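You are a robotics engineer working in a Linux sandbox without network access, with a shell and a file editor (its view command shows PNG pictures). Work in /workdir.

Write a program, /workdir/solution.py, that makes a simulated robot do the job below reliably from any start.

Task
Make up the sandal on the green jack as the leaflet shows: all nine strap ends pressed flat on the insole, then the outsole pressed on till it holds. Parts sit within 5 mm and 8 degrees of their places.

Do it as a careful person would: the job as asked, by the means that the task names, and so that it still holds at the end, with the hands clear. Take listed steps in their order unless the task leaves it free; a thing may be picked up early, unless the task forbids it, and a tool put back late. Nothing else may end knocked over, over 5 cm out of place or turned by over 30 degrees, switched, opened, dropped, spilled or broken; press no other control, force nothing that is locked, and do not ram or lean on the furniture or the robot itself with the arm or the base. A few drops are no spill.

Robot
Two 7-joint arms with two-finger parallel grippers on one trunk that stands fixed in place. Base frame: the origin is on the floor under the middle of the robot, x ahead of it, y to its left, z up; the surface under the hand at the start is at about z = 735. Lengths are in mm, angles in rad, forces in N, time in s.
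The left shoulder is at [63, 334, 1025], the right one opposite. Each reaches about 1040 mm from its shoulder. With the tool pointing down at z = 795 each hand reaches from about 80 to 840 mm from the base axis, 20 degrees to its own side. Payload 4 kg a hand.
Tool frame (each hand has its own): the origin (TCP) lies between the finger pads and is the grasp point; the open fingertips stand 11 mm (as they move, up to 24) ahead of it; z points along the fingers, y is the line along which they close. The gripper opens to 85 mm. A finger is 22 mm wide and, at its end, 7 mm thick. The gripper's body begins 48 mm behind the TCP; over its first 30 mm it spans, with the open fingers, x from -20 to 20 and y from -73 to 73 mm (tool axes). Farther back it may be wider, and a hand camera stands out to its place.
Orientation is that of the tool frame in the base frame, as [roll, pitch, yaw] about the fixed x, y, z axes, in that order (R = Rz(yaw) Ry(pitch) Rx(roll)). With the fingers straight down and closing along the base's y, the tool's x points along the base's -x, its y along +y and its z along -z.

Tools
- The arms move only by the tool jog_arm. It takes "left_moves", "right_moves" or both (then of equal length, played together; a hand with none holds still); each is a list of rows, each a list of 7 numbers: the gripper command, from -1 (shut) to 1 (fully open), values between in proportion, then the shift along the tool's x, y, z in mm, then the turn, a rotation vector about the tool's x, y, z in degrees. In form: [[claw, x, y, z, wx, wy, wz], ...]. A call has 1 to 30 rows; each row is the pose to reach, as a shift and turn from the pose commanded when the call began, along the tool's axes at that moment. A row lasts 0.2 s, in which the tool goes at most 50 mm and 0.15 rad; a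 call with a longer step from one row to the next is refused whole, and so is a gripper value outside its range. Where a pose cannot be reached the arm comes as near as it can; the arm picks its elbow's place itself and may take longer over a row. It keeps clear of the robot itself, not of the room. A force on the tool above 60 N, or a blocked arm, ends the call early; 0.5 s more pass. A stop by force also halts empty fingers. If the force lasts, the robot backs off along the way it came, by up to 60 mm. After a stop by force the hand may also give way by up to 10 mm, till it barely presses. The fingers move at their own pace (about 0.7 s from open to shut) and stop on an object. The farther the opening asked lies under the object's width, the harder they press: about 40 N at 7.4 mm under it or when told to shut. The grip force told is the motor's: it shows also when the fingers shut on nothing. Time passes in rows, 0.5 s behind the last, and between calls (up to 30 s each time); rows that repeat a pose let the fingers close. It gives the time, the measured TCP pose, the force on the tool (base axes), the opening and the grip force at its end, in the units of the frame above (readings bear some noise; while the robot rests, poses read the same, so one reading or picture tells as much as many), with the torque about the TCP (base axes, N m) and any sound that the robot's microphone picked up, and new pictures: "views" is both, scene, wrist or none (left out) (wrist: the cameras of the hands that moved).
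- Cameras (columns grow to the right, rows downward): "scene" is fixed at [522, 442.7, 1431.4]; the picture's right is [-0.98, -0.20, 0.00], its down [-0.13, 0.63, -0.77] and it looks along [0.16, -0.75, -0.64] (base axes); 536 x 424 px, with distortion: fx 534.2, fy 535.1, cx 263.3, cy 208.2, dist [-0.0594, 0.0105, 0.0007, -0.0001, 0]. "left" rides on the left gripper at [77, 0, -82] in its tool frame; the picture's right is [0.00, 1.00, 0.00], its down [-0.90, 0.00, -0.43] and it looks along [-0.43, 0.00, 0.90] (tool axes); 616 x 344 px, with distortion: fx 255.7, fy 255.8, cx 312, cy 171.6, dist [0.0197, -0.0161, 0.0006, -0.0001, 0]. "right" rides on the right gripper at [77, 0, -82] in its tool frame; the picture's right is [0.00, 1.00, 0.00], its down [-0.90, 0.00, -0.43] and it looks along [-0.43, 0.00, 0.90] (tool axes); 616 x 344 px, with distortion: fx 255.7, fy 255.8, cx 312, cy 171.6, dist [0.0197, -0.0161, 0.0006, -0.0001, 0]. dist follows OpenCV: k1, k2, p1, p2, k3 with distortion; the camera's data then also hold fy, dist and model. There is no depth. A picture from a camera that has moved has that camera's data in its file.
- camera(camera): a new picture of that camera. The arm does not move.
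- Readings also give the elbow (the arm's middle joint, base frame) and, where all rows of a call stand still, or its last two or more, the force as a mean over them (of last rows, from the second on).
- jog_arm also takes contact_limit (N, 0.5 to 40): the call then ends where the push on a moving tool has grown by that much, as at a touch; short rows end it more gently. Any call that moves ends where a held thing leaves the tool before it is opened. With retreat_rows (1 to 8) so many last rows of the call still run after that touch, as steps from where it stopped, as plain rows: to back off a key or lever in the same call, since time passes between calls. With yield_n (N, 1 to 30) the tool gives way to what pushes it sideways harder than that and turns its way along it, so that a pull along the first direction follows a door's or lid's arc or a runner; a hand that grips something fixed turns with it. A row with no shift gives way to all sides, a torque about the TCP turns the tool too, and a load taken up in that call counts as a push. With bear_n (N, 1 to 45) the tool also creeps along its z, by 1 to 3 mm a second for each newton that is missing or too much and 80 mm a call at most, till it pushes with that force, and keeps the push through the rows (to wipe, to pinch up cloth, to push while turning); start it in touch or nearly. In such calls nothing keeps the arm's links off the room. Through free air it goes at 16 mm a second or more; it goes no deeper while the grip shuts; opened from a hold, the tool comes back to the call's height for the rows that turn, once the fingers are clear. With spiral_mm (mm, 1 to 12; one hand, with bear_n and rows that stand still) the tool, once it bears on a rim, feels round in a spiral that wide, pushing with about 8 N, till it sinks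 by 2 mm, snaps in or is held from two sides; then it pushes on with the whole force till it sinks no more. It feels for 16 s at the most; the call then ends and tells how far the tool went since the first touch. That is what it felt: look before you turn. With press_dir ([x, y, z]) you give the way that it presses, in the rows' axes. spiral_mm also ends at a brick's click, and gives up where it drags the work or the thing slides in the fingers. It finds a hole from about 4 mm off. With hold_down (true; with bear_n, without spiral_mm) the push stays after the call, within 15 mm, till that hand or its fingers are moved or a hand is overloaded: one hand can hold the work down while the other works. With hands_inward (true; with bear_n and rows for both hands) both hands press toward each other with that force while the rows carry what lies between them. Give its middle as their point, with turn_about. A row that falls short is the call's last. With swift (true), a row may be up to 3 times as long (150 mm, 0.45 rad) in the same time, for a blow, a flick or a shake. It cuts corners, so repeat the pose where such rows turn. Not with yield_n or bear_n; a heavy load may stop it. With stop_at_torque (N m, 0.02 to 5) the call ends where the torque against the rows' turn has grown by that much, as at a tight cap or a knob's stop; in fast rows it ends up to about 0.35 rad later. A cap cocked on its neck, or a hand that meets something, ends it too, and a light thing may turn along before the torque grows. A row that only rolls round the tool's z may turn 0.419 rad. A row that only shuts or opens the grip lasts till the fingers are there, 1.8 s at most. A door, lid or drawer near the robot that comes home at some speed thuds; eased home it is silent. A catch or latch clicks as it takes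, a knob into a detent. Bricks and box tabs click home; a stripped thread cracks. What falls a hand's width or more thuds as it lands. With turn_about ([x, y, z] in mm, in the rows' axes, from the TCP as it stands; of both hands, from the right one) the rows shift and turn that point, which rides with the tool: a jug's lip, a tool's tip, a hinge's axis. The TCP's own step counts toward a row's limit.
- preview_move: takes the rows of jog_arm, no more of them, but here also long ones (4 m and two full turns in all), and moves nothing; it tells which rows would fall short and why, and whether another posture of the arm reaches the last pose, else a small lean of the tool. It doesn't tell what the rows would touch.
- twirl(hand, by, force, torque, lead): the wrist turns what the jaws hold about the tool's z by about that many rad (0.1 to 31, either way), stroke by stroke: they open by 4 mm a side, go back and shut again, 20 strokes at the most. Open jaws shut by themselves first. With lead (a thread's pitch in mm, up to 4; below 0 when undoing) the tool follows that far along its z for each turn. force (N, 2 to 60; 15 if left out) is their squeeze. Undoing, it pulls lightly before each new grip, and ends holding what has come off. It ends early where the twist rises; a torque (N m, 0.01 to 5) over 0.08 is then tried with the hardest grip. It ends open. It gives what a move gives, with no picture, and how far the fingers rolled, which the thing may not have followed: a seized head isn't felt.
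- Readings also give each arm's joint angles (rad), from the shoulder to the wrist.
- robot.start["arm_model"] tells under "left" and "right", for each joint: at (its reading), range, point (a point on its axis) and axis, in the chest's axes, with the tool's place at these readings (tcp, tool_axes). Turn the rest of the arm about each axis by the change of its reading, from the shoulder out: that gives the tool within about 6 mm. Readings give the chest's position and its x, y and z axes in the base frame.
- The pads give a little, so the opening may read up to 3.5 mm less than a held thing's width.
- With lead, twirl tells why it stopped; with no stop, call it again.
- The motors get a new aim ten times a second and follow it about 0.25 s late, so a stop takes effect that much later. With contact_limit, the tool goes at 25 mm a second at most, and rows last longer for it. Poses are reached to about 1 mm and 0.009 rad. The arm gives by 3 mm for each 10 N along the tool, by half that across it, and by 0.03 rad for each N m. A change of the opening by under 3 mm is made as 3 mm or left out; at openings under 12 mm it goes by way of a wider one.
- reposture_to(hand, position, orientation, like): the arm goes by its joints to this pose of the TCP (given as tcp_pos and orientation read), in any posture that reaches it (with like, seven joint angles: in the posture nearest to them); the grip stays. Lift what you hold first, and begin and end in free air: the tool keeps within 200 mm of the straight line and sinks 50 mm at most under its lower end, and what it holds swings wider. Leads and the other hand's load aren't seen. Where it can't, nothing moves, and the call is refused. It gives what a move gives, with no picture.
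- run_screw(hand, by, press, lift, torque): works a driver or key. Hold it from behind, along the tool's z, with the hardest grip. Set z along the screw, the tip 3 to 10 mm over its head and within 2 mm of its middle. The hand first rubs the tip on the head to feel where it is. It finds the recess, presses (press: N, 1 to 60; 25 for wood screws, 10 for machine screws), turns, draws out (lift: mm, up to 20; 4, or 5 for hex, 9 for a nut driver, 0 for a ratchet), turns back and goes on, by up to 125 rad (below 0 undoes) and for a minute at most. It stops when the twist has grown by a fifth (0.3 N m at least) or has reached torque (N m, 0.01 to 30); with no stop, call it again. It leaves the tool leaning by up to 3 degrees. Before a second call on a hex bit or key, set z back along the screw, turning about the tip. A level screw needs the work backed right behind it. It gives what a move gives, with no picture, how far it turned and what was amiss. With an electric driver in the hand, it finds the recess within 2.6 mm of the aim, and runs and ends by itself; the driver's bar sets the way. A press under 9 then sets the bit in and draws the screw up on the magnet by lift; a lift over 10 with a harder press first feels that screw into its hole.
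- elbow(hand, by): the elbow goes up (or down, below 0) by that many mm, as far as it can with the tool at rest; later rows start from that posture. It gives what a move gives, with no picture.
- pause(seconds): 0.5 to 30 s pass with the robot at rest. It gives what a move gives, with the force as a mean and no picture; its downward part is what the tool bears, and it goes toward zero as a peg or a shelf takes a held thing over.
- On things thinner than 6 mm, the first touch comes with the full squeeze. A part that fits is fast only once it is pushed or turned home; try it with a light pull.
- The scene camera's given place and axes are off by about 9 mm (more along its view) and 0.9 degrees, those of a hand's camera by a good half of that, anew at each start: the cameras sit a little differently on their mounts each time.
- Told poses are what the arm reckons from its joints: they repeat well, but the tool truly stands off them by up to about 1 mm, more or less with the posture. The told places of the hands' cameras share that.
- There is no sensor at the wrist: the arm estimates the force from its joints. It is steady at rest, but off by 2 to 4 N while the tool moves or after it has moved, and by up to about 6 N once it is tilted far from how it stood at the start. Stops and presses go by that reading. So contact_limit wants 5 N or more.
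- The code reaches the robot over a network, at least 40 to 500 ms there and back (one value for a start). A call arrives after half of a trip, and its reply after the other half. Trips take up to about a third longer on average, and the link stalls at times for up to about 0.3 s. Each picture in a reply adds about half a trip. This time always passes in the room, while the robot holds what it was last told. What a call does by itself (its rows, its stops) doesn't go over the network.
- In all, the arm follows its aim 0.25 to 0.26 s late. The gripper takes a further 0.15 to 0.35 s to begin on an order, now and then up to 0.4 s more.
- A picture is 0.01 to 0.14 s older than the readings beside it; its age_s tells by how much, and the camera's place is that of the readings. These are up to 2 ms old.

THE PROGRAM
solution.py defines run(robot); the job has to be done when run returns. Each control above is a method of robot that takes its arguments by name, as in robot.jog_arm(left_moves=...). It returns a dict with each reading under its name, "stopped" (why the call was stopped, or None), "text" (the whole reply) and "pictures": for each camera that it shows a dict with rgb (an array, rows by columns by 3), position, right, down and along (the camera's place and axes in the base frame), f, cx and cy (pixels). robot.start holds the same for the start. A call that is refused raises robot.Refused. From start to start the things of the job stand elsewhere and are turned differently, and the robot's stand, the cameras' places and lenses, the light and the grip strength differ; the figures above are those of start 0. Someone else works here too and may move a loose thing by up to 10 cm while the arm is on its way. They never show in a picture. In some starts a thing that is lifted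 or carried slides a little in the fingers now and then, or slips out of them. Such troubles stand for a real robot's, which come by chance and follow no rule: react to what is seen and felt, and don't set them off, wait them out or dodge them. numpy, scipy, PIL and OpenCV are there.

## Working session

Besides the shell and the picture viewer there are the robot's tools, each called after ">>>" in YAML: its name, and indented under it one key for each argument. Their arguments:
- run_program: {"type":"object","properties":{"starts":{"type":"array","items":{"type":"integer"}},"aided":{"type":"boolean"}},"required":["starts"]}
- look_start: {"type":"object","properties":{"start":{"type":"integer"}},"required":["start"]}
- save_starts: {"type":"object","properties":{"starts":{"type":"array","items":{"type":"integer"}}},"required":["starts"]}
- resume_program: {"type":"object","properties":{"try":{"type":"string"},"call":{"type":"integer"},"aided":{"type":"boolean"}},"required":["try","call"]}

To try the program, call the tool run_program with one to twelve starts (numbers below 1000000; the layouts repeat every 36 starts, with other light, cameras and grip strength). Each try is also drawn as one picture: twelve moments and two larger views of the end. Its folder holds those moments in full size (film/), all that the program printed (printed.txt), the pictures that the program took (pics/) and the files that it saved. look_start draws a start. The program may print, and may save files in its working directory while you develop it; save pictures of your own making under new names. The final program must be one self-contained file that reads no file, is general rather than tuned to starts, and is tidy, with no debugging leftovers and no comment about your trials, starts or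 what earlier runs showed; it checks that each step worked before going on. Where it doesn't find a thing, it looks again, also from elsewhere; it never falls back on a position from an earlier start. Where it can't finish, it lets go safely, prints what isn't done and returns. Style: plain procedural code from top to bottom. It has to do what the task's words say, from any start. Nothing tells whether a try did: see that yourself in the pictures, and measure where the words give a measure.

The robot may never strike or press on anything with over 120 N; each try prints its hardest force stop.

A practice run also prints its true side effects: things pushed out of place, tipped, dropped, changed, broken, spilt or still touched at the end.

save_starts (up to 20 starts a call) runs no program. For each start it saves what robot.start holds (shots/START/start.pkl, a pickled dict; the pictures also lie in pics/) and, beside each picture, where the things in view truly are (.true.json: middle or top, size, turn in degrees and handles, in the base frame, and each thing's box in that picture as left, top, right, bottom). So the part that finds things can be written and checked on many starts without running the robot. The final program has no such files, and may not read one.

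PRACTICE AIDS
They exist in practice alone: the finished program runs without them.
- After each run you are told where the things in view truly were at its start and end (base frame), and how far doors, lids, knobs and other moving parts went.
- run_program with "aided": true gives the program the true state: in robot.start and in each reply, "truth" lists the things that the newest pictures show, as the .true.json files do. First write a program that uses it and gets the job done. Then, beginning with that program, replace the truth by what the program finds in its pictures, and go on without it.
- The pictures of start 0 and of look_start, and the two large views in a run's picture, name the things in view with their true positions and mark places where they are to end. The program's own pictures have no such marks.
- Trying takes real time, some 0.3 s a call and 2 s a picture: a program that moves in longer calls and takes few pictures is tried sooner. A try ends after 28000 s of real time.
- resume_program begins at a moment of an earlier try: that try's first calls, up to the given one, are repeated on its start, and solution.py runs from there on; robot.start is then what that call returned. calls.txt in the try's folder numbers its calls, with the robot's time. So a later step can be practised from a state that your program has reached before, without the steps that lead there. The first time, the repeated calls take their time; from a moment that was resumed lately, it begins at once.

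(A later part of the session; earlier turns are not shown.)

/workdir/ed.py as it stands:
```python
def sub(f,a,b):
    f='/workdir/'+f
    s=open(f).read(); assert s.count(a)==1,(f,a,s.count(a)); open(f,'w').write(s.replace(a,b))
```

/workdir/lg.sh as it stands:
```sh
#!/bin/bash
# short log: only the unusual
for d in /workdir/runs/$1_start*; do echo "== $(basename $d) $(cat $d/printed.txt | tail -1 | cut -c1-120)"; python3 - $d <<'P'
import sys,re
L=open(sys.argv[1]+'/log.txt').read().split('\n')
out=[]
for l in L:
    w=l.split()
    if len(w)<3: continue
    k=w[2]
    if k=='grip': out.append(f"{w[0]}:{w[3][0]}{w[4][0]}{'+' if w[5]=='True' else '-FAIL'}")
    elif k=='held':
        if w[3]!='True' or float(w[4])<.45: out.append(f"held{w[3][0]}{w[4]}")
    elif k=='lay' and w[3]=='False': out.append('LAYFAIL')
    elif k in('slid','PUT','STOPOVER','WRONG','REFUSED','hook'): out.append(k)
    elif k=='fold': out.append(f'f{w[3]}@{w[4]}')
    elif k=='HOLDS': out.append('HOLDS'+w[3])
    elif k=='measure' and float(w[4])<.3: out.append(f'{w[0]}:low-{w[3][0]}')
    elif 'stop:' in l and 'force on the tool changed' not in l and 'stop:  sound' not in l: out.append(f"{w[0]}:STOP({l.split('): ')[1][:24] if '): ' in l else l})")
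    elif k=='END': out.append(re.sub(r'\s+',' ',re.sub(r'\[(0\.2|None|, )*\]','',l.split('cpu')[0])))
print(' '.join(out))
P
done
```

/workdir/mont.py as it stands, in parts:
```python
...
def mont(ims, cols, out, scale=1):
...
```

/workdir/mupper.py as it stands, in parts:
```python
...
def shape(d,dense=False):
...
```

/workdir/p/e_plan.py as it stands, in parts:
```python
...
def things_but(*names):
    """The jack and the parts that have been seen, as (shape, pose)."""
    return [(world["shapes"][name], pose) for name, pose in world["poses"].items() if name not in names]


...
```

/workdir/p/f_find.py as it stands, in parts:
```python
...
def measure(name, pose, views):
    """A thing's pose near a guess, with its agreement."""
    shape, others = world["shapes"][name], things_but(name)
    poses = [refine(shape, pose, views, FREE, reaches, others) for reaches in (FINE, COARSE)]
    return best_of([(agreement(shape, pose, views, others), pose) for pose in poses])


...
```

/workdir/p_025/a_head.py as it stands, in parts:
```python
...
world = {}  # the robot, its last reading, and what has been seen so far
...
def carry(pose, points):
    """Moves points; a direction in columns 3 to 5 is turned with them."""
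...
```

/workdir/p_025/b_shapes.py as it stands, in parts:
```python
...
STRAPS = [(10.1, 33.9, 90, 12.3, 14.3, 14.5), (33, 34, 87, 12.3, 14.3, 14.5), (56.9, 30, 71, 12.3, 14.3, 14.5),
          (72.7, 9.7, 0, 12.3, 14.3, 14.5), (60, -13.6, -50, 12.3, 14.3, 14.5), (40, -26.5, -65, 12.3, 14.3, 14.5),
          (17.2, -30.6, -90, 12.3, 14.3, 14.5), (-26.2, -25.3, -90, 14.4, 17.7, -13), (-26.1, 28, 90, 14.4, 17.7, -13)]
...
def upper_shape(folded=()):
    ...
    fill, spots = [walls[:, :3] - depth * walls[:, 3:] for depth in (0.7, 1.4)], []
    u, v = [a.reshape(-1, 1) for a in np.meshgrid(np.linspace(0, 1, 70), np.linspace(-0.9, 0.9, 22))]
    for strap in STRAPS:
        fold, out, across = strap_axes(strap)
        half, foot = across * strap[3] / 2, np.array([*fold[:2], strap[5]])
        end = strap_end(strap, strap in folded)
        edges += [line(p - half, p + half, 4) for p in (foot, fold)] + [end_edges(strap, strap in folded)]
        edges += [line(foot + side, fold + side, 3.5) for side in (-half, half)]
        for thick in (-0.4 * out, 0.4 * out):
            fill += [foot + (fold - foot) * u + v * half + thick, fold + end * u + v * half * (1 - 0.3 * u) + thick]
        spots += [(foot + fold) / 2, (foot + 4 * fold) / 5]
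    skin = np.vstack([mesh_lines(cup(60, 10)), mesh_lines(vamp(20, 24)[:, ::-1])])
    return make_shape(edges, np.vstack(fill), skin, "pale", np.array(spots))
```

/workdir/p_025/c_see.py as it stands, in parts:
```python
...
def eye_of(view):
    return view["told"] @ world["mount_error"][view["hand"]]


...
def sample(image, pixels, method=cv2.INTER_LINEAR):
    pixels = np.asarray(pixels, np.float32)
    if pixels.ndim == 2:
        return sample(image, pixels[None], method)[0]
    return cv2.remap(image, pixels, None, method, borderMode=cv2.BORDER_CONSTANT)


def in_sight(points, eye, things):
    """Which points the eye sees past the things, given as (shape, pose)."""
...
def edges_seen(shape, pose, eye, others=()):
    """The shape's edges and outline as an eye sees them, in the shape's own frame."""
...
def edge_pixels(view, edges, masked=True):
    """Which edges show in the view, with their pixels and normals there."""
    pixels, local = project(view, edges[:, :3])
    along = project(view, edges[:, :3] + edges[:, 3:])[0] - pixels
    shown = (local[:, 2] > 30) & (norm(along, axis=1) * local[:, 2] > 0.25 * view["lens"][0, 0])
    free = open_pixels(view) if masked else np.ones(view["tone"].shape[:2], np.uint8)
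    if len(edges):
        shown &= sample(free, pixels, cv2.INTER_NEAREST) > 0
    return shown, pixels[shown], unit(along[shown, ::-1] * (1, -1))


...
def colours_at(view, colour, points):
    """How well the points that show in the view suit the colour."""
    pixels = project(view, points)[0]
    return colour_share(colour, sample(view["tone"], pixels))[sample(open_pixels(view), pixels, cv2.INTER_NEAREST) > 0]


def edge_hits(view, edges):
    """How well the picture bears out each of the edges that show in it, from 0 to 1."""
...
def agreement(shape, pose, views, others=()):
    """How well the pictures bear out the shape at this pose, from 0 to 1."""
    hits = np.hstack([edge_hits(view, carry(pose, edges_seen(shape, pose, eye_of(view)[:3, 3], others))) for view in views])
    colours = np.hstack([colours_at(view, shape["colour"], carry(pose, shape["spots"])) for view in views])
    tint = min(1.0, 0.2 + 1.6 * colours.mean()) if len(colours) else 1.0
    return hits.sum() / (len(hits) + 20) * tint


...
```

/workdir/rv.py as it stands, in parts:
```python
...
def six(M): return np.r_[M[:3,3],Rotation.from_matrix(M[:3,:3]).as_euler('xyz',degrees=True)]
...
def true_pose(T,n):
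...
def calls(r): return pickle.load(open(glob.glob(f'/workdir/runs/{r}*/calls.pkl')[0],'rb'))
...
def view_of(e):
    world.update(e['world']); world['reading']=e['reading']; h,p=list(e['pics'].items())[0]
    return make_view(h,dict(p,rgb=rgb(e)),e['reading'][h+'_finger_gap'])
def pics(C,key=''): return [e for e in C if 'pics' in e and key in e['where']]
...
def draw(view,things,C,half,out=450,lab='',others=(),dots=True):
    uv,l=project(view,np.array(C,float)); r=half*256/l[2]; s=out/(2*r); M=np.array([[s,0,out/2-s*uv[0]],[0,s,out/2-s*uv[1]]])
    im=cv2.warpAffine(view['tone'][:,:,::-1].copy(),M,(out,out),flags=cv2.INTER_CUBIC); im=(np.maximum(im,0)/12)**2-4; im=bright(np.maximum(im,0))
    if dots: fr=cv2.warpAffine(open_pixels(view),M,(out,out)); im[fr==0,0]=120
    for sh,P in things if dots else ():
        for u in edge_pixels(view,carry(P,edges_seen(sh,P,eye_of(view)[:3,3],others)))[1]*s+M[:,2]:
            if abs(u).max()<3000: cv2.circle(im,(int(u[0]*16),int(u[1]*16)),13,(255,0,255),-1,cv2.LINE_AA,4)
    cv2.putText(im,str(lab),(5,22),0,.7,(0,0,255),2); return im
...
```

>>> run_program:
  starts: [0,4,31,32,1,2,3,6]
  aided: true

```text
start 0: the program ran to its end; ended at 545 s after 299 calls; force stops 1, the hardest at 60 N; side effects: none; picture: runs/026_start0/film.png
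truly, at the start (base frame, mm): moulded upper middle [567.0, -36.0, 769.0], turned -157.0 degrees; drilled last middle [536.0, -341.0, 786.0], turned -38.0 degrees; cemented insole middle [759.0, -328.0, 749.0], turned -123.0 degrees; filled outsole middle [824.0, -131.0, 742.0], turned 102.0 degrees; fifth strap end middle [503.0, -45.0, 810.0], turned to 125.0 degrees (shut 0.0, open 125.0); sixth strap end middle [517.0, -24.0, 810.0], turned to 125.0 degrees (shut 0.0, open 125.0); seventh strap end middle [538.0, -10.0, 810.0], turned to 125.0 degrees (shut 0.0, open 125.0); fourth strap end middle [500.0, -75.0, 810.0], turned to 125.0 degrees (shut 0.0, open 125.0); third strap end middle [527.0, -90.0, 810.0], turned to 125.0 degrees (shut 0.0, open 125.0); eighth strap end middle [580.0, 2.0, 811.0], turned to 125.0 degrees (shut 0.0, open 125.0); second strap end middle [551.0, -84.0, 810.0], turned to 125.0 degrees (shut 0.0, open 125.0); first strap end middle [573.0, -75.0, 810.0], turned to 125.0 degrees (shut 0.0, open 125.0); left footbed middle [593.0, -507.0, 750.0], turned -6.0 degrees; rib rest middle [593.0, -507.0, 741.0], turned -6.0 degrees; peg block middle [517.0, -327.0, 753.0], turned -38.0 degrees; ninth strap end middle [604.0, -57.0, 811.0], turned to 125.0 degrees (shut 0.0, open 125.0)
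truly, at the end (base frame, mm): moulded upper middle [661.0, -214.0, 819.0], turned -6.0 degrees; drilled last middle [660.0, -211.0, 816.0], turned -5.0 degrees; cemented insole middle [659.0, -212.0, 850.0], turned -4.0 degrees; filled outsole middle [659.0, -212.0, 860.0], turned -6.0 degrees; peg block middle [517.0, -328.0, 753.0], turned -38.0 degrees; left footbed middle [593.0, -507.0, 750.0], turned -6.0 degrees; rib rest middle [593.0, -507.0, 741.0], turned -6.0 degrees; first strap end middle [673.0, -189.0, 854.0], turned to 0.2 degrees (shut 0.0, open 125.0); left tread sole middle [583.0, -607.0, 742.0], turned -6.0 degrees
truly, parts that move: fifth strap end turns from 0 (shut) to 125 (open) degrees: 125 at the start, 0 to 125 on the way, 0.2 at the end; sixth strap end turns from 0 (shut) to 125 (open) degrees: 125 at the start, 0 to 125 on the way, 0.2 at the end; seventh strap end turns from 0 (shut) to 125 (open) degrees: 125 at the start, 0 to 125 on the way, 0.2 at the end; fourth strap end turns from 0 (shut) to 125 (open) degrees: 125 at the start, 0 to 125 on the way, 0.2 at the end; third strap end turns from 0 (shut) to 125 (open) degrees: 125 at the start, 0 to 125 on the way, 0.2 at the end; eighth strap end turns from 0 (shut) to 125 (open) degrees: 125 at the start, -0 to 125 on the way, 0.2 at the end; second strap end turns from 0 (shut) to 125 (open) degrees: 125 at the start, -0.1 to 125 on the way, 0.2 at the end; first strap end turns from 0 (shut) to 125 (open) degrees: 125 at the start, 0 to 125 on the way, 0.2 at the end
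The sandal is made up.

start 4: the program ran to its end; ended at 519 s after 291 calls; force stops 0; side effects: none; picture: runs/026_start4/film.png
truly, at the start (base frame, mm): moulded upper middle [540.0, -59.0, 770.0], turned 27.0 degrees; drilled last middle [577.0, -268.0, 786.0], turned 33.0 degrees; cemented insole middle [753.0, -289.0, 749.0], turned -68.0 degrees; filled outsole middle [821.0, -36.0, 742.0], turned 105.0 degrees; ninth strap end middle [534.0, -45.0, 827.0], turned to 125.0 degrees (shut 0.0, open 125.0); peg block middle [558.0, -281.0, 753.0], turned 33.0 degrees; left footbed middle [642.0, -423.0, 750.0], turned 1.0 degrees; first strap end middle [560.0, -26.0, 811.0], turned to 125.0 degrees (shut 0.0, open 125.0); rib rest middle [641.0, -423.0, 741.0], turned 1.0 degrees; second strap end middle [579.0, -17.0, 800.0], turned to 125.0 degrees (shut 0.0, open 125.0); third strap end middle [599.0, -10.0, 787.0], turned to 125.0 degrees (shut 0.0, open 125.0); left tread sole middle [644.0, -523.0, 742.0], turned 1.0 degrees; eighth strap end middle [551.0, -103.0, 806.0], turned to 125.0 degrees (shut 0.0, open 125.0); toe rest middle [560.0, 3.0, 753.0], turned 0.0 degrees; fourth strap end middle [621.0, -25.0, 770.0], turned to 125.0 degrees (shut 0.0, open 125.0); seventh strap end middle [586.0, -89.0, 783.0], turned to 124.7 degrees (shut 0.0, open 125.0)
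truly, at the end (base frame, mm): moulded upper middle [671.0, -124.0, 819.0], turned 2.0 degrees; drilled last middle [670.0, -121.0, 816.0], turned 2.0 degrees; cemented insole middle [669.0, -124.0, 850.0], turned 2.0 degrees; filled outsole middle [669.0, -125.0, 860.0], turned 0.0 degrees; peg block middle [558.0, -281.0, 753.0], turned 33.0 degrees; left footbed middle [642.0, -423.0, 750.0], turned 1.0 degrees; left tread sole middle [644.0, -523.0, 742.0], turned 1.0 degrees
truly, parts that move: ninth strap end turns from 0 (shut) to 125 (open) degrees: 125 at the start, -0 to 125.1 on the way, 0.2 at the end; first strap end turns from 0 (shut) to 125 (open) degrees: 125 at the start, 0 to 125 on the way, 0.2 at the end; second strap end turns from 0 (shut) to 125 (open) degrees: 125 at the start, 0 to 125 on the way, 0.2 at the end; third strap end turns from 0 (shut) to 125 (open) degrees: 125 at the start, -0.2 to 125 on the way, 0.2 at the end; eighth strap end turns from 0 (shut) to 125 (open) degrees: 125 at the start, 0 to 125 on the way, 0.2 at the end; fourth strap end turns from 0 (shut) to 125 (open) degrees: 125 at the start, 0 to 125 on the way, 0.2 at the end; seventh strap end turns from 0 (shut) to 125 (open) degrees: 124.7 at the start, 0 to 124.7 on the way, 0.2 at the end; sixth strap end turns from 0 (shut) to 125 (open) degrees: 125 at the start, -0.1 to 125 on the way, 0.2 at the end
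The sandal is made up.

start 31: the program ran to its end; ended at 519 s after 278 calls; force stops 0; side effects: none; picture: runs/026_start31/film.png
truly, at the start (base frame, mm): moulded upper middle [471.0, -41.0, 781.0], turned 20.0 degrees; drilled last middle [619.0, -328.0, 786.0], turned -27.0 degrees; cemented insole middle [747.0, -349.0, 749.0], turned -91.0 degrees; filled outsole middle [788.0, -130.0, 742.0], turned 104.0 degrees; fourth strap end middle [540.0, -6.0, 822.0], turned to 125.0 degrees (shut 0.0, open 125.0); third strap end middle [514.0, 11.0, 822.0], turned to 125.0 degrees (shut 0.0, open 125.0); fifth strap end middle [536.0, -36.0, 822.0], turned to 125.0 degrees (shut 0.0, open 125.0); second strap end middle [489.0, 6.0, 822.0], turned to 125.0 degrees (shut 0.0, open 125.0); sixth strap end middle [521.0, -56.0, 822.0], turned to 125.0 degrees (shut 0.0, open 125.0); first strap end middle [468.0, -2.0, 822.0], turned to 125.0 degrees (shut 0.0, open 125.0); seventh strap end middle [499.0, -68.0, 822.0], turned to 125.0 degrees (shut 0.0, open 125.0); ninth strap end middle [435.0, -19.0, 823.0], turned to 125.0 degrees (shut 0.0, open 125.0); eighth strap end middle [457.0, -79.0, 823.0], turned to 125.0 degrees (shut 0.0, open 125.0); peg block middle [598.0, -318.0, 753.0], turned -27.0 degrees; left footbed middle [578.0, -504.0, 750.0], turned -4.0 degrees; toe rest middle [526.0, -50.0, 753.0], turned 5.0 degrees
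truly, at the end (base frame, mm): moulded upper middle [634.0, -209.0, 819.0], turned -5.0 degrees; drilled last middle [633.0, -207.0, 816.0], turned -5.0 degrees; cemented insole middle [633.0, -208.0, 850.0], turned -5.0 degrees; filled outsole middle [633.0, -209.0, 860.0], turned -6.0 degrees; left footbed middle [578.0, -504.0, 750.0], turned -4.0 degrees; rib rest middle [578.0, -504.0, 741.0], turned -4.0 degrees; peg block middle [598.0, -318.0, 753.0], turned -27.0 degrees; first strap end middle [647.0, -184.0, 854.0], turned to 0.2 degrees (shut 0.0, open 125.0); polishing cloth middle [616.0, 234.0, 755.0], its own corners [[602.0, 354.0, 738.0], [615.0, 252.0, 736.0], [700.0, 121.0, 736.0], [572.0, 277.0, 748.0]], 20% lying open; second strap end middle [669.0, -185.0, 854.0], turned to 0.2 degrees (shut 0.0, open 125.0); left tread sole middle [572.0, -604.0, 742.0], turned -4.0 degrees; third strap end middle [690.0, -191.0, 854.0], turned to 0.2 degrees (shut 0.0, open 125.0); left toe strap middle [708.0, -507.0, 759.0], turned -4.0 degrees
truly, parts that move: fourth strap end turns from 0 (shut) to 125 (open) degrees: 125 at the start, 0 to 125 on the way, 0.2 at the end; third strap end turns from 0 (shut) to 125 (open) degrees: 125 at the start, -0.2 to 125 on the way, 0.2 at the end; fifth strap end turns from 0 (shut) to 125 (open) degrees: 125 at the start, -0.4 to 125 on the way, 0.2 at the end; second strap end turns from 0 (shut) to 125 (open) degrees: 125 at the start, 0 to 125 on the way, 0.2 at the end; sixth strap end turns from 0 (shut) to 125 (open) degrees: 125 at the start, -0.2 to 125 on the way, 0.2 at the end; first strap end turns from 0 (shut) to 125 (open) degrees: 125 at the start, 0 to 125 on the way, 0.2 at the end; seventh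 strap end turns from 0 (shut) to 125 (open) degrees: 125 at the start, 0 to 125 on the way, 0.2 at the end; ninth strap end turns from 0 (shut) to 125 (open) degrees: 125 at the start, -0 to 125 on the way, 0.2 at the end
The sandal is made up.

start 32: the program ran to its end; ended at 178 s after 73 calls; force stops 0; side effects: none; picture: runs/026_start32/film.png
truly, at the start (base frame, mm): moulded upper middle [646.0, 91.0, 769.0], turned -2.0 degrees; drilled last middle [760.0, -78.0, 786.0], turned 7.0 degrees; cemented insole middle [921.0, -35.0, 749.0], turned -67.0 degrees; filled outsole middle [804.0, 253.0, 742.0], turned -58.0 degrees; ninth strap end middle [621.0, 126.0, 811.0], turned to 125.0 degrees (shut 0.0, open 125.0); first strap end middle [658.0, 129.0, 810.0], turned to 125.0 degrees (shut 0.0, open 125.0); polishing cloth middle [488.0, 412.0, 755.0], its own corners [[409.0, 502.0, 738.0], [478.0, 426.0, 736.0], [621.0, 367.0, 736.0], [428.0, 423.0, 748.0]], 20% lying open; second strap end middle [681.0, 129.0, 810.0], turned to 125.0 degrees (shut 0.0, open 125.0); eighth strap end middle [619.0, 61.0, 811.0], turned to 125.0 degrees (shut 0.0, open 125.0); third strap end middle [705.0, 123.0, 810.0], turned to 125.0 degrees (shut 0.0, open 125.0); seventh strap end middle [662.0, 56.0, 810.0], turned to 125.0 degrees (shut 0.0, open 125.0); toe rest middle [663.0, 156.0, 753.0], turned -4.0 degrees; fourth strap end middle [724.0, 99.0, 810.0], turned to 125.0 degrees (shut 0.0, open 125.0); sixth strap end middle [687.0, 60.0, 810.0], turned to 125.0 degrees (shut 0.0, open 125.0)
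truly, at the end (base frame, mm): moulded upper middle [646.0, 91.0, 769.0], turned -2.0 degrees; drilled last middle [760.0, -78.0, 786.0], turned 7.0 degrees; cemented insole middle [940.0, -41.0, 749.0], turned -42.0 degrees; filled outsole middle [804.0, 253.0, 742.0], turned -58.0 degrees; polishing cloth middle [488.0, 412.0, 755.0], its own corners [[409.0, 502.0, 738.0], [478.0, 426.0, 736.0], [621.0, 367.0, 736.0], [428.0, 423.0, 748.0]], 20% lying open; wax stick middle [501.0, 654.0, 764.0], turned -59.0 degrees; cream jar middle [465.0, 714.0, 755.0], turned 121.0 degrees; ninth strap end middle [621.0, 126.0, 811.0], turned to 125.0 degrees (shut 0.0, open 125.0); first strap end middle [658.0, 129.0, 810.0], turned to 125.0 degrees (shut 0.0, open 125.0)
truly, parts that move: ninth strap end turns from 0 (shut) to 125 (open) degrees: 125 at the start, 125 to 125 on the way, 125 at the end; first strap end turns from 0 (shut) to 125 (open) degrees: 125 at the start, 125 to 125 on the way, 125 at the end; second strap end turns from 0 (shut) to 125 (open) degrees: 125 at the start, 125 to 125 on the way, 125 at the end; eighth strap end turns from 0 (shut) to 125 (open) degrees: 125 at the start, 125 to 125 on the way, 125 at the end; third strap end turns from 0 (shut) to 125 (open) degrees: 125 at the start, 125 to 125 on the way, 125 at the end; seventh strap end turns from 0 (shut) to 125 (open) degrees: 125 at the start, 125 to 125 on the way, 125 at the end; fourth strap end turns from 0 (shut) to 125 (open) degrees: 125 at the start, 125 to 125 on the way, 125 at the end; sixth strap end turns from 0 (shut) to 125 (open) degrees: 125 at the start, 125 to 125 on the way, 125 at the end
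Stopped: the insole lies where no hand can take it. Not done: upper on the jack, last on the pin, insole on the last, strap ends flat, outsole pressed on.

start 1: the program ran to its end; ended at 635 s after 333 calls; force stops 0; side effects: none; picture: runs/026_start1/film.png
truly, at the start (base frame, mm): moulded upper middle [734.0, -162.0, 771.0], turned -117.0 degrees; drilled last middle [507.0, -213.0, 786.0], turned 27.0 degrees; cemented insole middle [793.0, -228.0, 749.0], turned -89.0 degrees; filled outsole middle [782.0, -6.0, 742.0], turned -88.0 degrees; toe rest middle [603.0, 27.0, 753.0], turned 2.0 degrees; peg block middle [487.0, -224.0, 753.0], turned 27.0 degrees; polishing cloth middle [564.0, 314.0, 755.0], its own corners [[537.0, 432.0, 738.0], [561.0, 332.0, 736.0], [659.0, 211.0, 736.0], [516.0, 352.0, 748.0]], 20% lying open; eighth strap end middle [723.0, -159.0, 828.0], turned to 125.0 degrees (shut 0.0, open 125.0); left footbed middle [604.0, -424.0, 750.0], turned 2.0 degrees; rib rest middle [604.0, -424.0, 741.0], turned 2.0 degrees; sixth strap end middle [696.0, -211.0, 793.0], turned to 125.0 degrees (shut 0.0, open 125.0); fifth strap end middle [701.0, -230.0, 778.0], turned to 125.0 degrees (shut 0.0, open 125.0)
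truly, at the end (base frame, mm): moulded upper middle [629.0, -124.0, 819.0], turned 2.0 degrees; drilled last middle [627.0, -122.0, 816.0], turned 3.0 degrees; cemented insole middle [629.0, -122.0, 850.0], turned 2.0 degrees; filled outsole middle [629.0, -122.0, 860.0], turned 3.0 degrees; polishing cloth middle [564.0, 314.0, 755.0], its own corners [[537.0, 432.0, 738.0], [561.0, 332.0, 736.0], [659.0, 211.0, 736.0], [516.0, 352.0, 748.0]], 20% lying open; peg block middle [487.0, -225.0, 753.0], turned 28.0 degrees; left footbed middle [604.0, -424.0, 750.0], turned 2.0 degrees; rib rest middle [604.0, -424.0, 741.0], turned 2.0 degrees; left tread sole middle [608.0, -524.0, 742.0], turned 2.0 degrees; ninth strap end middle [602.0, -106.0, 854.0], turned to 0.2 degrees (shut 0.0, open 125.0); wax stick middle [690.0, 521.0, 764.0], turned -88.0 degrees; first strap end middle [638.0, -97.0, 854.0], turned to 0.2 degrees (shut 0.0, open 125.0); left toe strap middle [733.0, -413.0, 759.0], turned 2.0 degrees
truly, parts that move: eighth strap end turns from 0 (shut) to 125 (open) degrees: 125 at the start, -0 to 125 on the way, 0.2 at the end; sixth strap end turns from 0 (shut) to 125 (open) degrees: 125 at the start, 0 to 125 on the way, 0.2 at the end; fifth strap end turns from 0 (shut) to 125 (open) degrees: 125 at the start, -0.3 to 125 on the way, 0.2 at the end; fourth strap end turns from 0 (shut) to 125 (open) degrees: 125 at the start, -0 to 125 on the way, 0.2 at the end; third strap end turns from 0 (shut) to 125 (open) degrees: 124.2 at the start, 0 to 124.3 on the way, 0.2 at the end; second strap end turns from 0 (shut) to 125 (open) degrees: 125 at the start, -0.2 to 125 on the way, 0.2 at the end; seventh strap end turns from 0 (shut) to 125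 (open) degrees: 125 at the start, -0 to 125 on the way, 0.2 at the end; first strap end turns from 0 (shut) to 125 (open) degrees: 125 at the start, -0 to 125 on the way, 0.2 at the end
The sandal is made up.

start 2: the program ran to its end; ended at 641 s after 302 calls; force stops 0; side effects: none; picture: runs/026_start2/film.png
truly, at the start (base frame, mm): moulded upper middle [534.0, 167.0, 769.0], turned -92.0 degrees; drilled last middle [574.0, -201.0, 786.0], turned -15.0 degrees; cemented insole middle [775.0, -104.0, 749.0], turned -98.0 degrees; filled outsole middle [708.0, 145.0, 742.0], turned -101.0 degrees; peg block middle [551.0, -196.0, 753.0], turned -15.0 degrees; eighth strap end middle [504.0, 194.0, 811.0], turned to 125.0 degrees (shut 0.0, open 125.0); seventh strap end middle [499.0, 151.0, 810.0], turned to 125.0 degrees (shut 0.0, open 125.0); sixth strap end middle [503.0, 126.0, 810.0], turned to 125.0 degrees (shut 0.0, open 125.0); fifth strap end middle [516.0, 104.0, 810.0], turned to 125.0 degrees (shut 0.0, open 125.0); ninth strap end middle [569.0, 192.0, 811.0], turned to 125.0 degrees (shut 0.0, open 125.0); left footbed middle [660.0, -321.0, 750.0], turned 13.0 degrees; first strap end middle [572.0, 155.0, 810.0], turned to 125.0 degrees (shut 0.0, open 125.0); rib rest middle [659.0, -321.0, 741.0], turned 13.0 degrees; fourth strap end middle [542.0, 89.0, 810.0], turned to 125.0 degrees (shut 0.0, open 125.0); second strap end middle [572.0, 132.0, 810.0], turned to 125.0 degrees (shut 0.0, open 125.0); third strap end middle [567.0, 108.0, 810.0], turned to 125.0 degrees (shut 0.0, open 125.0)
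truly, at the end (base frame, mm): moulded upper middle [629.0, -21.0, 819.0], turned 14.0 degrees; drilled last middle [628.0, -20.0, 816.0], turned 14.0 degrees; cemented insole middle [628.0, -20.0, 850.0], turned 15.0 degrees; filled outsole middle [628.0, -20.0, 860.0], turned 15.0 degrees; polishing cloth middle [486.0, 398.0, 755.0], its own corners [[438.0, 508.0, 738.0], [480.0, 414.0, 736.0], [598.0, 314.0, 736.0], [432.0, 426.0, 748.0]], 20% lying open; peg block middle [551.0, -196.0, 753.0], turned -15.0 degrees; wax stick middle [572.0, 624.0, 764.0], turned -77.0 degrees; left footbed middle [660.0, -321.0, 750.0], turned 13.0 degrees; rib rest middle [659.0, -321.0, 741.0], turned 13.0 degrees; left tread sole middle [682.0, -418.0, 742.0], turned 13.0 degrees; cream jar middle [557.0, 692.0, 755.0], turned 103.0 degrees; toe rest middle [553.0, 103.0, 753.0], turned 25.0 degrees
truly, parts that move: eighth strap end turns from 0 (shut) to 125 (open) degrees: 125 at the start, -0.2 to 125 on the way, 0.2 at the end; seventh strap end turns from 0 (shut) to 125 (open) degrees: 125 at the start, -0.4 to 125 on the way, 0.2 at the end; sixth strap end turns from 0 (shut) to 125 (open) degrees: 125 at the start, -0.7 to 125 on the way, 0.2 at the end; fifth strap end turns from 0 (shut) to 125 (open) degrees: 125 at the start, -0.5 to 125 on the way, 0.2 at the end; ninth strap end turns from 0 (shut) to 125 (open) degrees: 125 at the start, 0 to 125 on the way, 0.2 at the end; first strap end turns from 0 (shut) to 125 (open) degrees: 125 at the start, -0.7 to 125 on the way, 0.2 at the end; fourth strap end turns from 0 (shut) to 125 (open) degrees: 125 at the start, -0.5 to 125 on the way, 0.2 at the end; second strap end turns from 0 (shut) to 125 (open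) degrees: 125 at the start, -0.3 to 125 on the way, 0.2 at the end
The sandal is made up.

start 3: the program ran to its end; ended at 611 s after 368 calls; force stops 0; side effects: none; picture: runs/026_start3/film.png
truly, at the start (base frame, mm): moulded upper middle [444.0, -80.0, 769.0], turned -15.0 degrees; drilled last middle [531.0, -241.0, 786.0], turned 23.0 degrees; cemented insole middle [741.0, -267.0, 749.0], turned -51.0 degrees; filled outsole middle [785.0, -11.0, 742.0], turned 94.0 degrees; second strap end middle [486.0, -52.0, 810.0], turned to 125.0 degrees (shut 0.0, open 125.0); third strap end middle [509.0, -63.0, 810.0], turned to 125.0 degrees (shut 0.0, open 125.0); first strap end middle [464.0, -46.0, 810.0], turned to 125.0 degrees (shut 0.0, open 125.0); ninth strap end middle [428.0, -41.0, 811.0], turned to 125.0 degrees (shut 0.0, open 125.0); fourth strap end middle [521.0, -91.0, 810.0], turned to 125.0 degrees (shut 0.0, open 125.0); fifth strap end middle [500.0, -113.0, 810.0], turned to 125.0 degrees (shut 0.0, open 125.0); sixth strap end middle [476.0, -121.0, 810.0], turned to 125.0 degrees (shut 0.0, open 125.0); seventh strap end middle [451.0, -119.0, 810.0], turned to 125.0 degrees (shut 0.0, open 125.0); eighth strap end middle [411.0, -103.0, 811.0], turned to 125.0 degrees (shut 0.0, open 125.0); toe rest middle [507.0, -5.0, 753.0], turned 18.0 degrees; peg block middle [510.0, -251.0, 753.0], turned 23.0 degrees; left footbed middle [616.0, -412.0, 750.0], turned 6.0 degrees
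truly, at the end (base frame, mm): moulded upper middle [623.0, -112.0, 819.0], turned 7.0 degrees; drilled last middle [621.0, -109.0, 816.0], turned 7.0 degrees; cemented insole middle [620.0, -110.0, 850.0], turned 5.0 degrees; filled outsole middle [785.0, -11.0, 742.0], turned 94.0 degrees; polishing cloth middle [534.0, 323.0, 755.0], its own corners [[501.0, 438.0, 738.0], [531.0, 340.0, 736.0], [635.0, 225.0, 736.0], [484.0, 358.0, 748.0]], 20% lying open; peg block middle [510.0, -251.0, 753.0], turned 23.0 degrees; left footbed middle [616.0, -412.0, 750.0], turned 6.0 degrees; rib rest middle [616.0, -412.0, 741.0], turned 6.0 degrees; eighth strap end middle [599.0, -132.0, 854.0], turned to 0.2 degrees (shut 0.0, open 125.0); left tread sole middle [626.0, -511.0, 742.0], turned 6.0 degrees; wax stick middle [648.0, 536.0, 764.0], turned -84.0 degrees; ninth strap end middle [595.0, -96.0, 854.0], turned to 0.2 degrees (shut 0.0, open 125.0); seventh strap end middle [643.0, -133.0, 854.0], turned to 0.2 degrees (shut 0.0, open 125.0); sixth strap end middle [662.0, -127.0, 854.0], turned to 0.2 degrees (shut 0.0, open 125.0); cream jar middle [642.0, 606.0, 755.0], turned 96.0 degrees; first strap end middle [630.0, -84.0, 854.0], turned to 0.2 degrees (shut 0.0, open 125.0)
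truly, parts that move: second strap end turns from 0 (shut) to 125 (open) degrees: 125 at the start, -0.4 to 125 on the way, 0.2 at the end; third strap end turns from 0 (shut) to 125 (open) degrees: 125 at the start, -0.4 to 125 on the way, 0.2 at the end; first strap end turns from 0 (shut) to 125 (open) degrees: 125 at the start, -0.1 to 125 on the way, 0.2 at the end; ninth strap end turns from 0 (shut) to 125 (open) degrees: 125 at the start, -0.4 to 125 on the way, 0.2 at the end; fourth strap end turns from 0 (shut) to 125 (open) degrees: 125 at the start, -0.4 to 125 on the way, 0.2 at the end; fifth strap end turns from 0 (shut) to 125 (open) degrees: 125 at the start, -0.6 to 125 on the way, 0.2 at the end; sixth strap end turns from 0 (shut) to 125 (open) degrees: 125 at the start, -0.5 to 125 on the way, 0.2 at the end; seventh strap end turns from 0 (shut) to 125 (open) degrees: 125 at the start, -0.3 to 125 on the way, 0.2 at the end
Stopped: the insole was not found. Not done: outsole pressed on.

start 6: the program ran to its end; ended at 589 s after 294 calls; force stops 0; side effects: none; picture: runs/026_start6/film.png
truly, at the start (base frame, mm): moulded upper middle [530.0, -85.0, 781.0], turned 62.0 degrees; drilled last middle [535.0, -360.0, 786.0], turned 14.0 degrees; cemented insole middle [768.0, -361.0, 749.0], turned -99.0 degrees; filled outsole middle [795.0, -67.0, 742.0], turned -107.0 degrees; second strap end middle [512.0, -37.0, 822.0], turned to 125.0 degrees (shut 0.0, open 125.0); first strap end middle [501.0, -58.0, 822.0], turned to 125.0 degrees (shut 0.0, open 125.0); third strap end middle [528.0, -18.0, 822.0], turned to 125.0 degrees (shut 0.0, open 125.0); ninth strap end middle [488.0, -92.0, 823.0],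 turned to 125.0 degrees (shut 0.0, open 125.0); peg block middle [513.0, -366.0, 753.0], turned 14.0 degrees; fourth strap end middle [558.0, -12.0, 822.0], turned to 125.0 degrees (shut 0.0, open 125.0); fifth strap end middle [575.0, -38.0, 822.0], turned to 125.0 degrees (shut 0.0, open 125.0); sixth strap end middle [577.0, -63.0, 822.0], turned to 125.0 degrees (shut 0.0, open 125.0); seventh strap end middle [569.0, -86.0, 822.0], turned to 125.0 degrees (shut 0.0, open 125.0); eighth strap end middle [545.0, -123.0, 823.0], turned to 125.0 degrees (shut 0.0, open 125.0); left footbed middle [569.0, -499.0, 750.0], turned -5.0 degrees; rib rest middle [568.0, -498.0, 741.0], turned -5.0 degrees
truly, at the end (base frame, mm): moulded upper middle [631.0, -204.0, 819.0], turned -4.0 degrees; drilled last middle [630.0, -202.0, 816.0], turned -4.0 degrees; cemented insole middle [629.0, -203.0, 850.0], turned -4.0 degrees; filled outsole middle [629.0, -203.0, 860.0], turned -5.0 degrees; peg block middle [513.0, -366.0, 753.0], turned 14.0 degrees; left footbed middle [569.0, -499.0, 750.0], turned -5.0 degrees; rib rest middle [568.0, -498.0, 741.0], turned -5.0 degrees; first strap end middle [643.0, -178.0, 854.0], turned to 0.2 degrees (shut 0.0, open 125.0); left tread sole middle [560.0, -598.0, 742.0], turned -5.0 degrees; polishing cloth middle [623.0, 239.0, 755.0], its own corners [[612.0, 358.0, 738.0], [623.0, 256.0, 736.0], [705.0, 124.0, 736.0], [581.0, 282.0, 748.0]], 20% lying open; second strap end middle [666.0, -180.0, 854.0], turned to 0.2 degrees (shut 0.0, open 125.0); third strap end middle [687.0, -185.0, 854.0], turned to 0.2 degrees (shut 0.0, open 125.0); left toe strap middle [698.0, -505.0, 759.0], turned -5.0 degrees
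truly, parts that move: second strap end turns from 0 (shut) to 125 (open) degrees: 125 at the start, -0.5 to 125 on the way, 0.2 at the end; first strap end turns from 0 (shut) to 125 (open) degrees: 125 at the start, -0.3 to 125 on the way, 0.2 at the end; third strap end turns from 0 (shut) to 125 (open) degrees: 125 at the start, -0.3 to 125 on the way, 0.2 at the end; ninth strap end turns from 0 (shut) to 125 (open) degrees: 125 at the start, -0.9 to 125 on the way, 0.2 at the end; fourth strap end turns from 0 (shut) to 125 (open) degrees: 125 at the start, -0.1 to 125 on the way, 0.2 at the end; fifth strap end turns from 0 (shut) to 125 (open) degrees: 125 at the start, -0.4 to 125 on the way, 0.2 at the end; sixth strap end turns from 0 (shut) to 125 (open) degrees: 125 at the start, -0.4 to 125 on the way, 0.2 at the end; seventh strap end turns from 0 (shut) to 125 (open) degrees: 125 at the start, -0.2 to 125 on the way, 0.2 at the end
The sandal is made up.
```

```bash
cd /workdir && ./lg.sh 026; grep -B4 -A4 "stop:.*\(60\|above\|over\|exceed\).*sound" runs/026_start0/log.txt | cut -c1-220; sed -n '/STOPOVER/,$p' runs/026_start32/log.txt | cut -c1-200 | head -14; sed -n '/FOLDED/,$p' runs/026_start3/log.txt | grep "measure\|FOLD" | cut -c1-160 | head -9
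```

```text
== 026_start0 The sandal is made up.
59:ur+ 92:lr+ 124:ir+ 234:STOP(the force on the tool pa) 237:or-FAIL 244:low-o 251:or+ 290:or+ HOLDSTrue 299 545s END u[ 7.5 -0.5 85. 0.4] l[ 6.4 2.1 81.7 1. ] i[ 5.5 1. 115.7 2. ] o[ 5.5 1. 125.7 0. ] 
== 026_start1 The sandal is made up.
58:ur+ 89:lr+ 122:ir+ 147:ir+ slid 238:ir+ slid 266:STOP(the held thing left the ) 267:ol+ 291:ol+ slid 324:ol+ HOLDSTrue 333 635s END u[ 8.3 -1.8 85.1 -0.2] l[ 6.4 0.4 81.7 0.8] i[ 8.4 0.4 115.7 -0.2] o[ 8.4 0.4 125.7 0.8] 
== 026_start2 The sandal is made up.
60:ur+ 93:ll+ 125:ir+ 223:ir+ slid 254:STOP(the held thing left the ) 255:ol+ 293:ol+ HOLDSTrue 302 641s END u[ 7.8 -1.2 84.7 1.2] l[ 7. -0. 81.7 1.2] i[ 7. -0. 115.7 2.2] o[ 7. -0. 125.7 2.2] 
== 026_start3 Stopped: the insole was not found. Not done: outsole pressed on.
58:ur+ 90:lr+ 122:ir+ 368 611s END u[ 5.5 -1.4 85. 1.2] l[ 3.8 1.6 81.7 1.6] i[ 2.8 0.7 115.7 -0.4] 
== 026_start31 The sandal is made up.
60:ur+ 91:lr+ 123:ir+ 232:or+ 269:or+ HOLDSTrue 278 519s END u[ 8.1 -2.6 84.9 -1.1] l[ 6.9 -0.8 81.7 -1.3] i[ 6.9 -1.8 115.7 -1.3] o[ 7. -2.8 125.7 -2.3] 
== 026_start32 Stopped: the insole lies where no hand can take it. Not done: upper on the jack, last on the pin, insole on the last, st
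STOPOVER 61:il+ 62:STOP(the held thing left the ) LAYFAIL PUT 72:low-i 73 177s END [125.0, None, None, None, None, None, None, None, 125.0] 
== 026_start4 The sandal is made up.
61:ul+ 93:lr+ 126:ir+ 230:or-FAIL 237:low-o 248:or+ 282:or+ HOLDSTrue 291 519s END u[ 6.5 -1.2 85. 1.3] l[ 5.5 2. 81.7 0.8] i[ 4.4 -1. 115.7 0.8] o[ 4.4 -2. 125.7 -1.2] 
== 026_start6 The sandal is made up.
61:ur+ 93:lr+ 126:ir+ 233:or+ 257:or+ slid 285:or+ HOLDSTrue 294 589s END u[ 6.7 -1.4 85.1 0.9] l[ 5.4 0.7 81.7 1.1] i[ 4.5 -0.4 115.7 1.1] o[ 4.5 -0.4 125.7 0.1] 
221 403s search insole 0.50 [ 658.6 -212.9  850.2   -0.7    0.2   -4.8] err [-0.4 -1.   0.2 -0.7  0.2  0.2] tilt 0
221 403s measure insole 0.54 rel [  5.2   0.1 115.9  -0.7   0.1   1.2] err [-0.4 -1.   0.2 -0.7  0.1  0.2] tilt 0
227 412s measure outsole 0.90 rel [160.8  98.    7.9   1.6  -0.  108.2] err [-0.7  0.6  0.2  1.6 -0.   0.2] tilt 0
227 412s grasp outsole right roll 3 pitch -30 yaw -30 flip 0 cost 9.1
234 424s    bond/place/bring/grip right stop: row 1 (right hand): the force on the tool passed its limit at 60 N (t sound: None F [-1.2, 1.0, 2.7] at [831.0, -157.8, 774.7] gap 27.2
237 431s grip outsole right False score 0.72 gap 85.2
244 443s measure outsole 0.08 rel [162.6 101.5  -0.4  -7.4  -2.4  99.4] err [-11.    1.   -8.1  -7.4  -2.5  15.4] tilt 0
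244 443s search outsole 0.90 [ 828.6 -119.4  742.6    0.1   -0.3   77.9] err [-1.5  0.1  0.6  0.1 -0.3 -0.1] tilt 0
244 443s measure outsole 0.90 rel [164.5 110.9   8.3   0.1  -0.3  83.9] err [-1.5  0.1  0.6  0.1 -0.3 -0.1] tilt 0
54 131s STOPOVER [ 624. -255.  739.    0.    0.    0.]
54 131s grasp insole left roll -0 pitch -40 yaw 24 flip 0 cost 6.2
61 147s grip insole left True score 0.81 gap 40.0
62 147s    free_insole/bring/lay left stop: row 3 (left hand): the held thing left the tool; the commanded pose i sound: None F [-0.5, -1.0, 1.2] at [897.0, 11.9, 783.4] gap 0.0
62 148s lay False
65 154s PUT BACK
65 154s grasp insole None None
72 166s measure insole 0.12 rel [ 104.7 -171.9   12.5    5.     1.8  -92.2] err [-13.   -9.7  -2.2   5.    1.8 -19.4] tilt 0
72 166s search insole 0.83 [938.8 -41.4 748.7  -0.7   0.2 -42.6] err [-0.6 -1.1 -0.3 -0.7  0.2 -0.6] tilt 0
72 166s measure insole 0.83 rel [ 116.6 -181.1   14.4   -0.7    0.2  -73.3] err [-0.6 -1.1 -0.3 -0.7  0.2 -0.6] tilt 0
72 166s grasp insole None None
72 166s grasp insole None None
72 166s grasp insole None None
72 166s grasp insole None None
208 356s FOLDED u[ 5.6 -1.4 85.1  1.2] l[ 3.8  1.6 81.7  1.6] i[  2.8   0.7 115.7  -0.4] [0.2, 0.2, 0.2, 0.2, 0.2, 0.2, 0.2, 0.2, 0.2]
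214 365s measure insole 0.40 rel [  3.7   0.2 116.   -0.3  -0.2  -0.6] err [ 1.  -0.6  0.3 -0.3 -0.2 -0.2] tilt 0
214 365s measure insole 0.39 rel [  3.7   0.2 116.   -0.3  -0.2  -0.6] err [ 0.9 -0.6  0.3 -0.3 -0.2 -0.2] tilt 0
246 415s measure insole 0.43 rel [  3.8   0.1 116.   -0.7   0.   -0.6] err [ 1.  -0.6  0.3 -0.7  0.  -0.2] tilt 0
246 415s measure insole 0.43 rel [  3.8   0.1 116.   -0.8   0.1  -0.6] err [ 1.  -0.6  0.3 -0.8  0.1 -0.2] tilt 0
278 466s measure insole 0.37 rel [  4.2   0.1 116.    0.1  -0.3  -0.6] err [ 1.5 -0.6  0.3  0.1 -0.3 -0.2] tilt 0
278 466s measure insole 0.37 rel [  4.1   0.1 116.   -0.1  -0.4  -0.6] err [ 1.4 -0.6  0.3 -0.1 -0.4 -0.2] tilt 0
310 518s measure insole 0.34 rel [  3.6   0.5 116.2  -0.2   0.3  -0.6] err [ 0.8 -0.3  0.5 -0.2  0.3 -0.1] tilt 0
310 518s measure insole 0.33 rel [  3.4   0.5 116.2  -0.6   0.   -0.5] err [ 0.7 -0.2  0.5 -0.6  0.  -0.1] tilt 0
```

```bash
cd /workdir && export OMP_NUM_THREADS=1 OPENBLAS_NUM_THREADS=1 && python - <<'E'
from ed import sub
sub('p/b_shapes.py','''        for thick in (-0.4 * out, 0.4 * out):
            fill += [foot + (fold - foot) * u + v * half + thick, fold + end * u + v * half * (1 - 0.3 * u) + thick]
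''','''        for thick, up in ((-0.4 * out, 0), (0.4 * out, 1.0 * (strap in folded))):
            fill += [foot + (fold - foot) * u + v * half + thick,
                     fold + end * u + v * half * (1 - 0.3 * u) + thick + (0, 0, up)]
''')
sub('p/c_see.py','''    hits = np.hstack([edge_hits(view, carry(pose, edges_seen(shape, pose, eye_of(view)[:3, 3], others))) for view in views])
    colours = np.hstack([colours_at(view, shape["colour"], carry(pose, shape["spots"])) for view in views])
''','''    spots, hits, colours = carry(pose, shape["spots"]), [], []
    for view in views:
        eye = eye_of(view)[:3, 3]
        hits.append(edge_hits(view, carry(pose, edges_seen(shape, pose, eye, others))))
        colours.append(colours_at(view, shape["colour"], spots[in_sight(spots, eye, others)]))
    hits, colours = np.hstack(hits), np.hstack(colours)
''')
sub('p/c_see.py','''    if pixels.ndim == 2:
        return sample(image, pixels[None], method)[0]
''','''    if pixels.ndim == 2:
        return sample(image, pixels[None], method)[0] if len(pixels) else image[0, :0]
''')
sub('p/c_see.py','''    if len(edges):
        shown &= sample(free, pixels, cv2.INTER_NEAREST) > 0
''','''    shown &= sample(free, pixels, cv2.INTER_NEAREST) > 0
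''')
E
cat > t1.py <<'E'
exec(open("rv.py").read())
world['shapes']['upper']=upper_shape(STRAPS); ims=[]
for r,n in (('026_start3',214),('026_start0',221),('025_start31',241),('025_start34',233)):
    E=[e for e in pics(calls(r)) if e['n']<=n][-3:]; V=[view_of(e) for e in E]; sh=world['shapes']['insole']
    s,P=measure('insole',world['poses']['insole'],V); O=things_but('insole'); sp=carry(P,sh['spots'])
    print(r,s,six(inv(true_pose(E[-1]['truth'],'insole'))@P),[colours_at(v,'yellow',sp[in_sight(sp,eye_of(v)[:3,3],O)]).mean().round(2) for v in V])
    if r=='026_start3': ims=[draw(v,[(sh,P)],P[:3,3],85,out=430,others=O) for v in V]
mont(ims,3,'v/a.png',1)
E
python t1.py
```

```text
026_start3 0.5816183547661354 [-1.   0.1  0.3  0.3  0.1  0.4] [np.float32(0.78), np.float32(0.27), np.float32(0.83)]
026_start0 0.592016386636158 [-0.4 -1.   0.2 -0.7  0.1  0.2] [np.float32(0.86), np.float32(0.55), np.float32(0.87)]
025_start31 0.5869710655533388 [-0.6  0.9  0.8  1.5 -0.   0.4] [np.float32(0.74), np.float32(0.27), np.float32(0.67)]
025_start34 0.6358626008483077 [-0.2 -0.3 -0.3  0.3  0.   0.2] [np.float32(0.86), np.float32(0.53), np.float32(0.86)]
```

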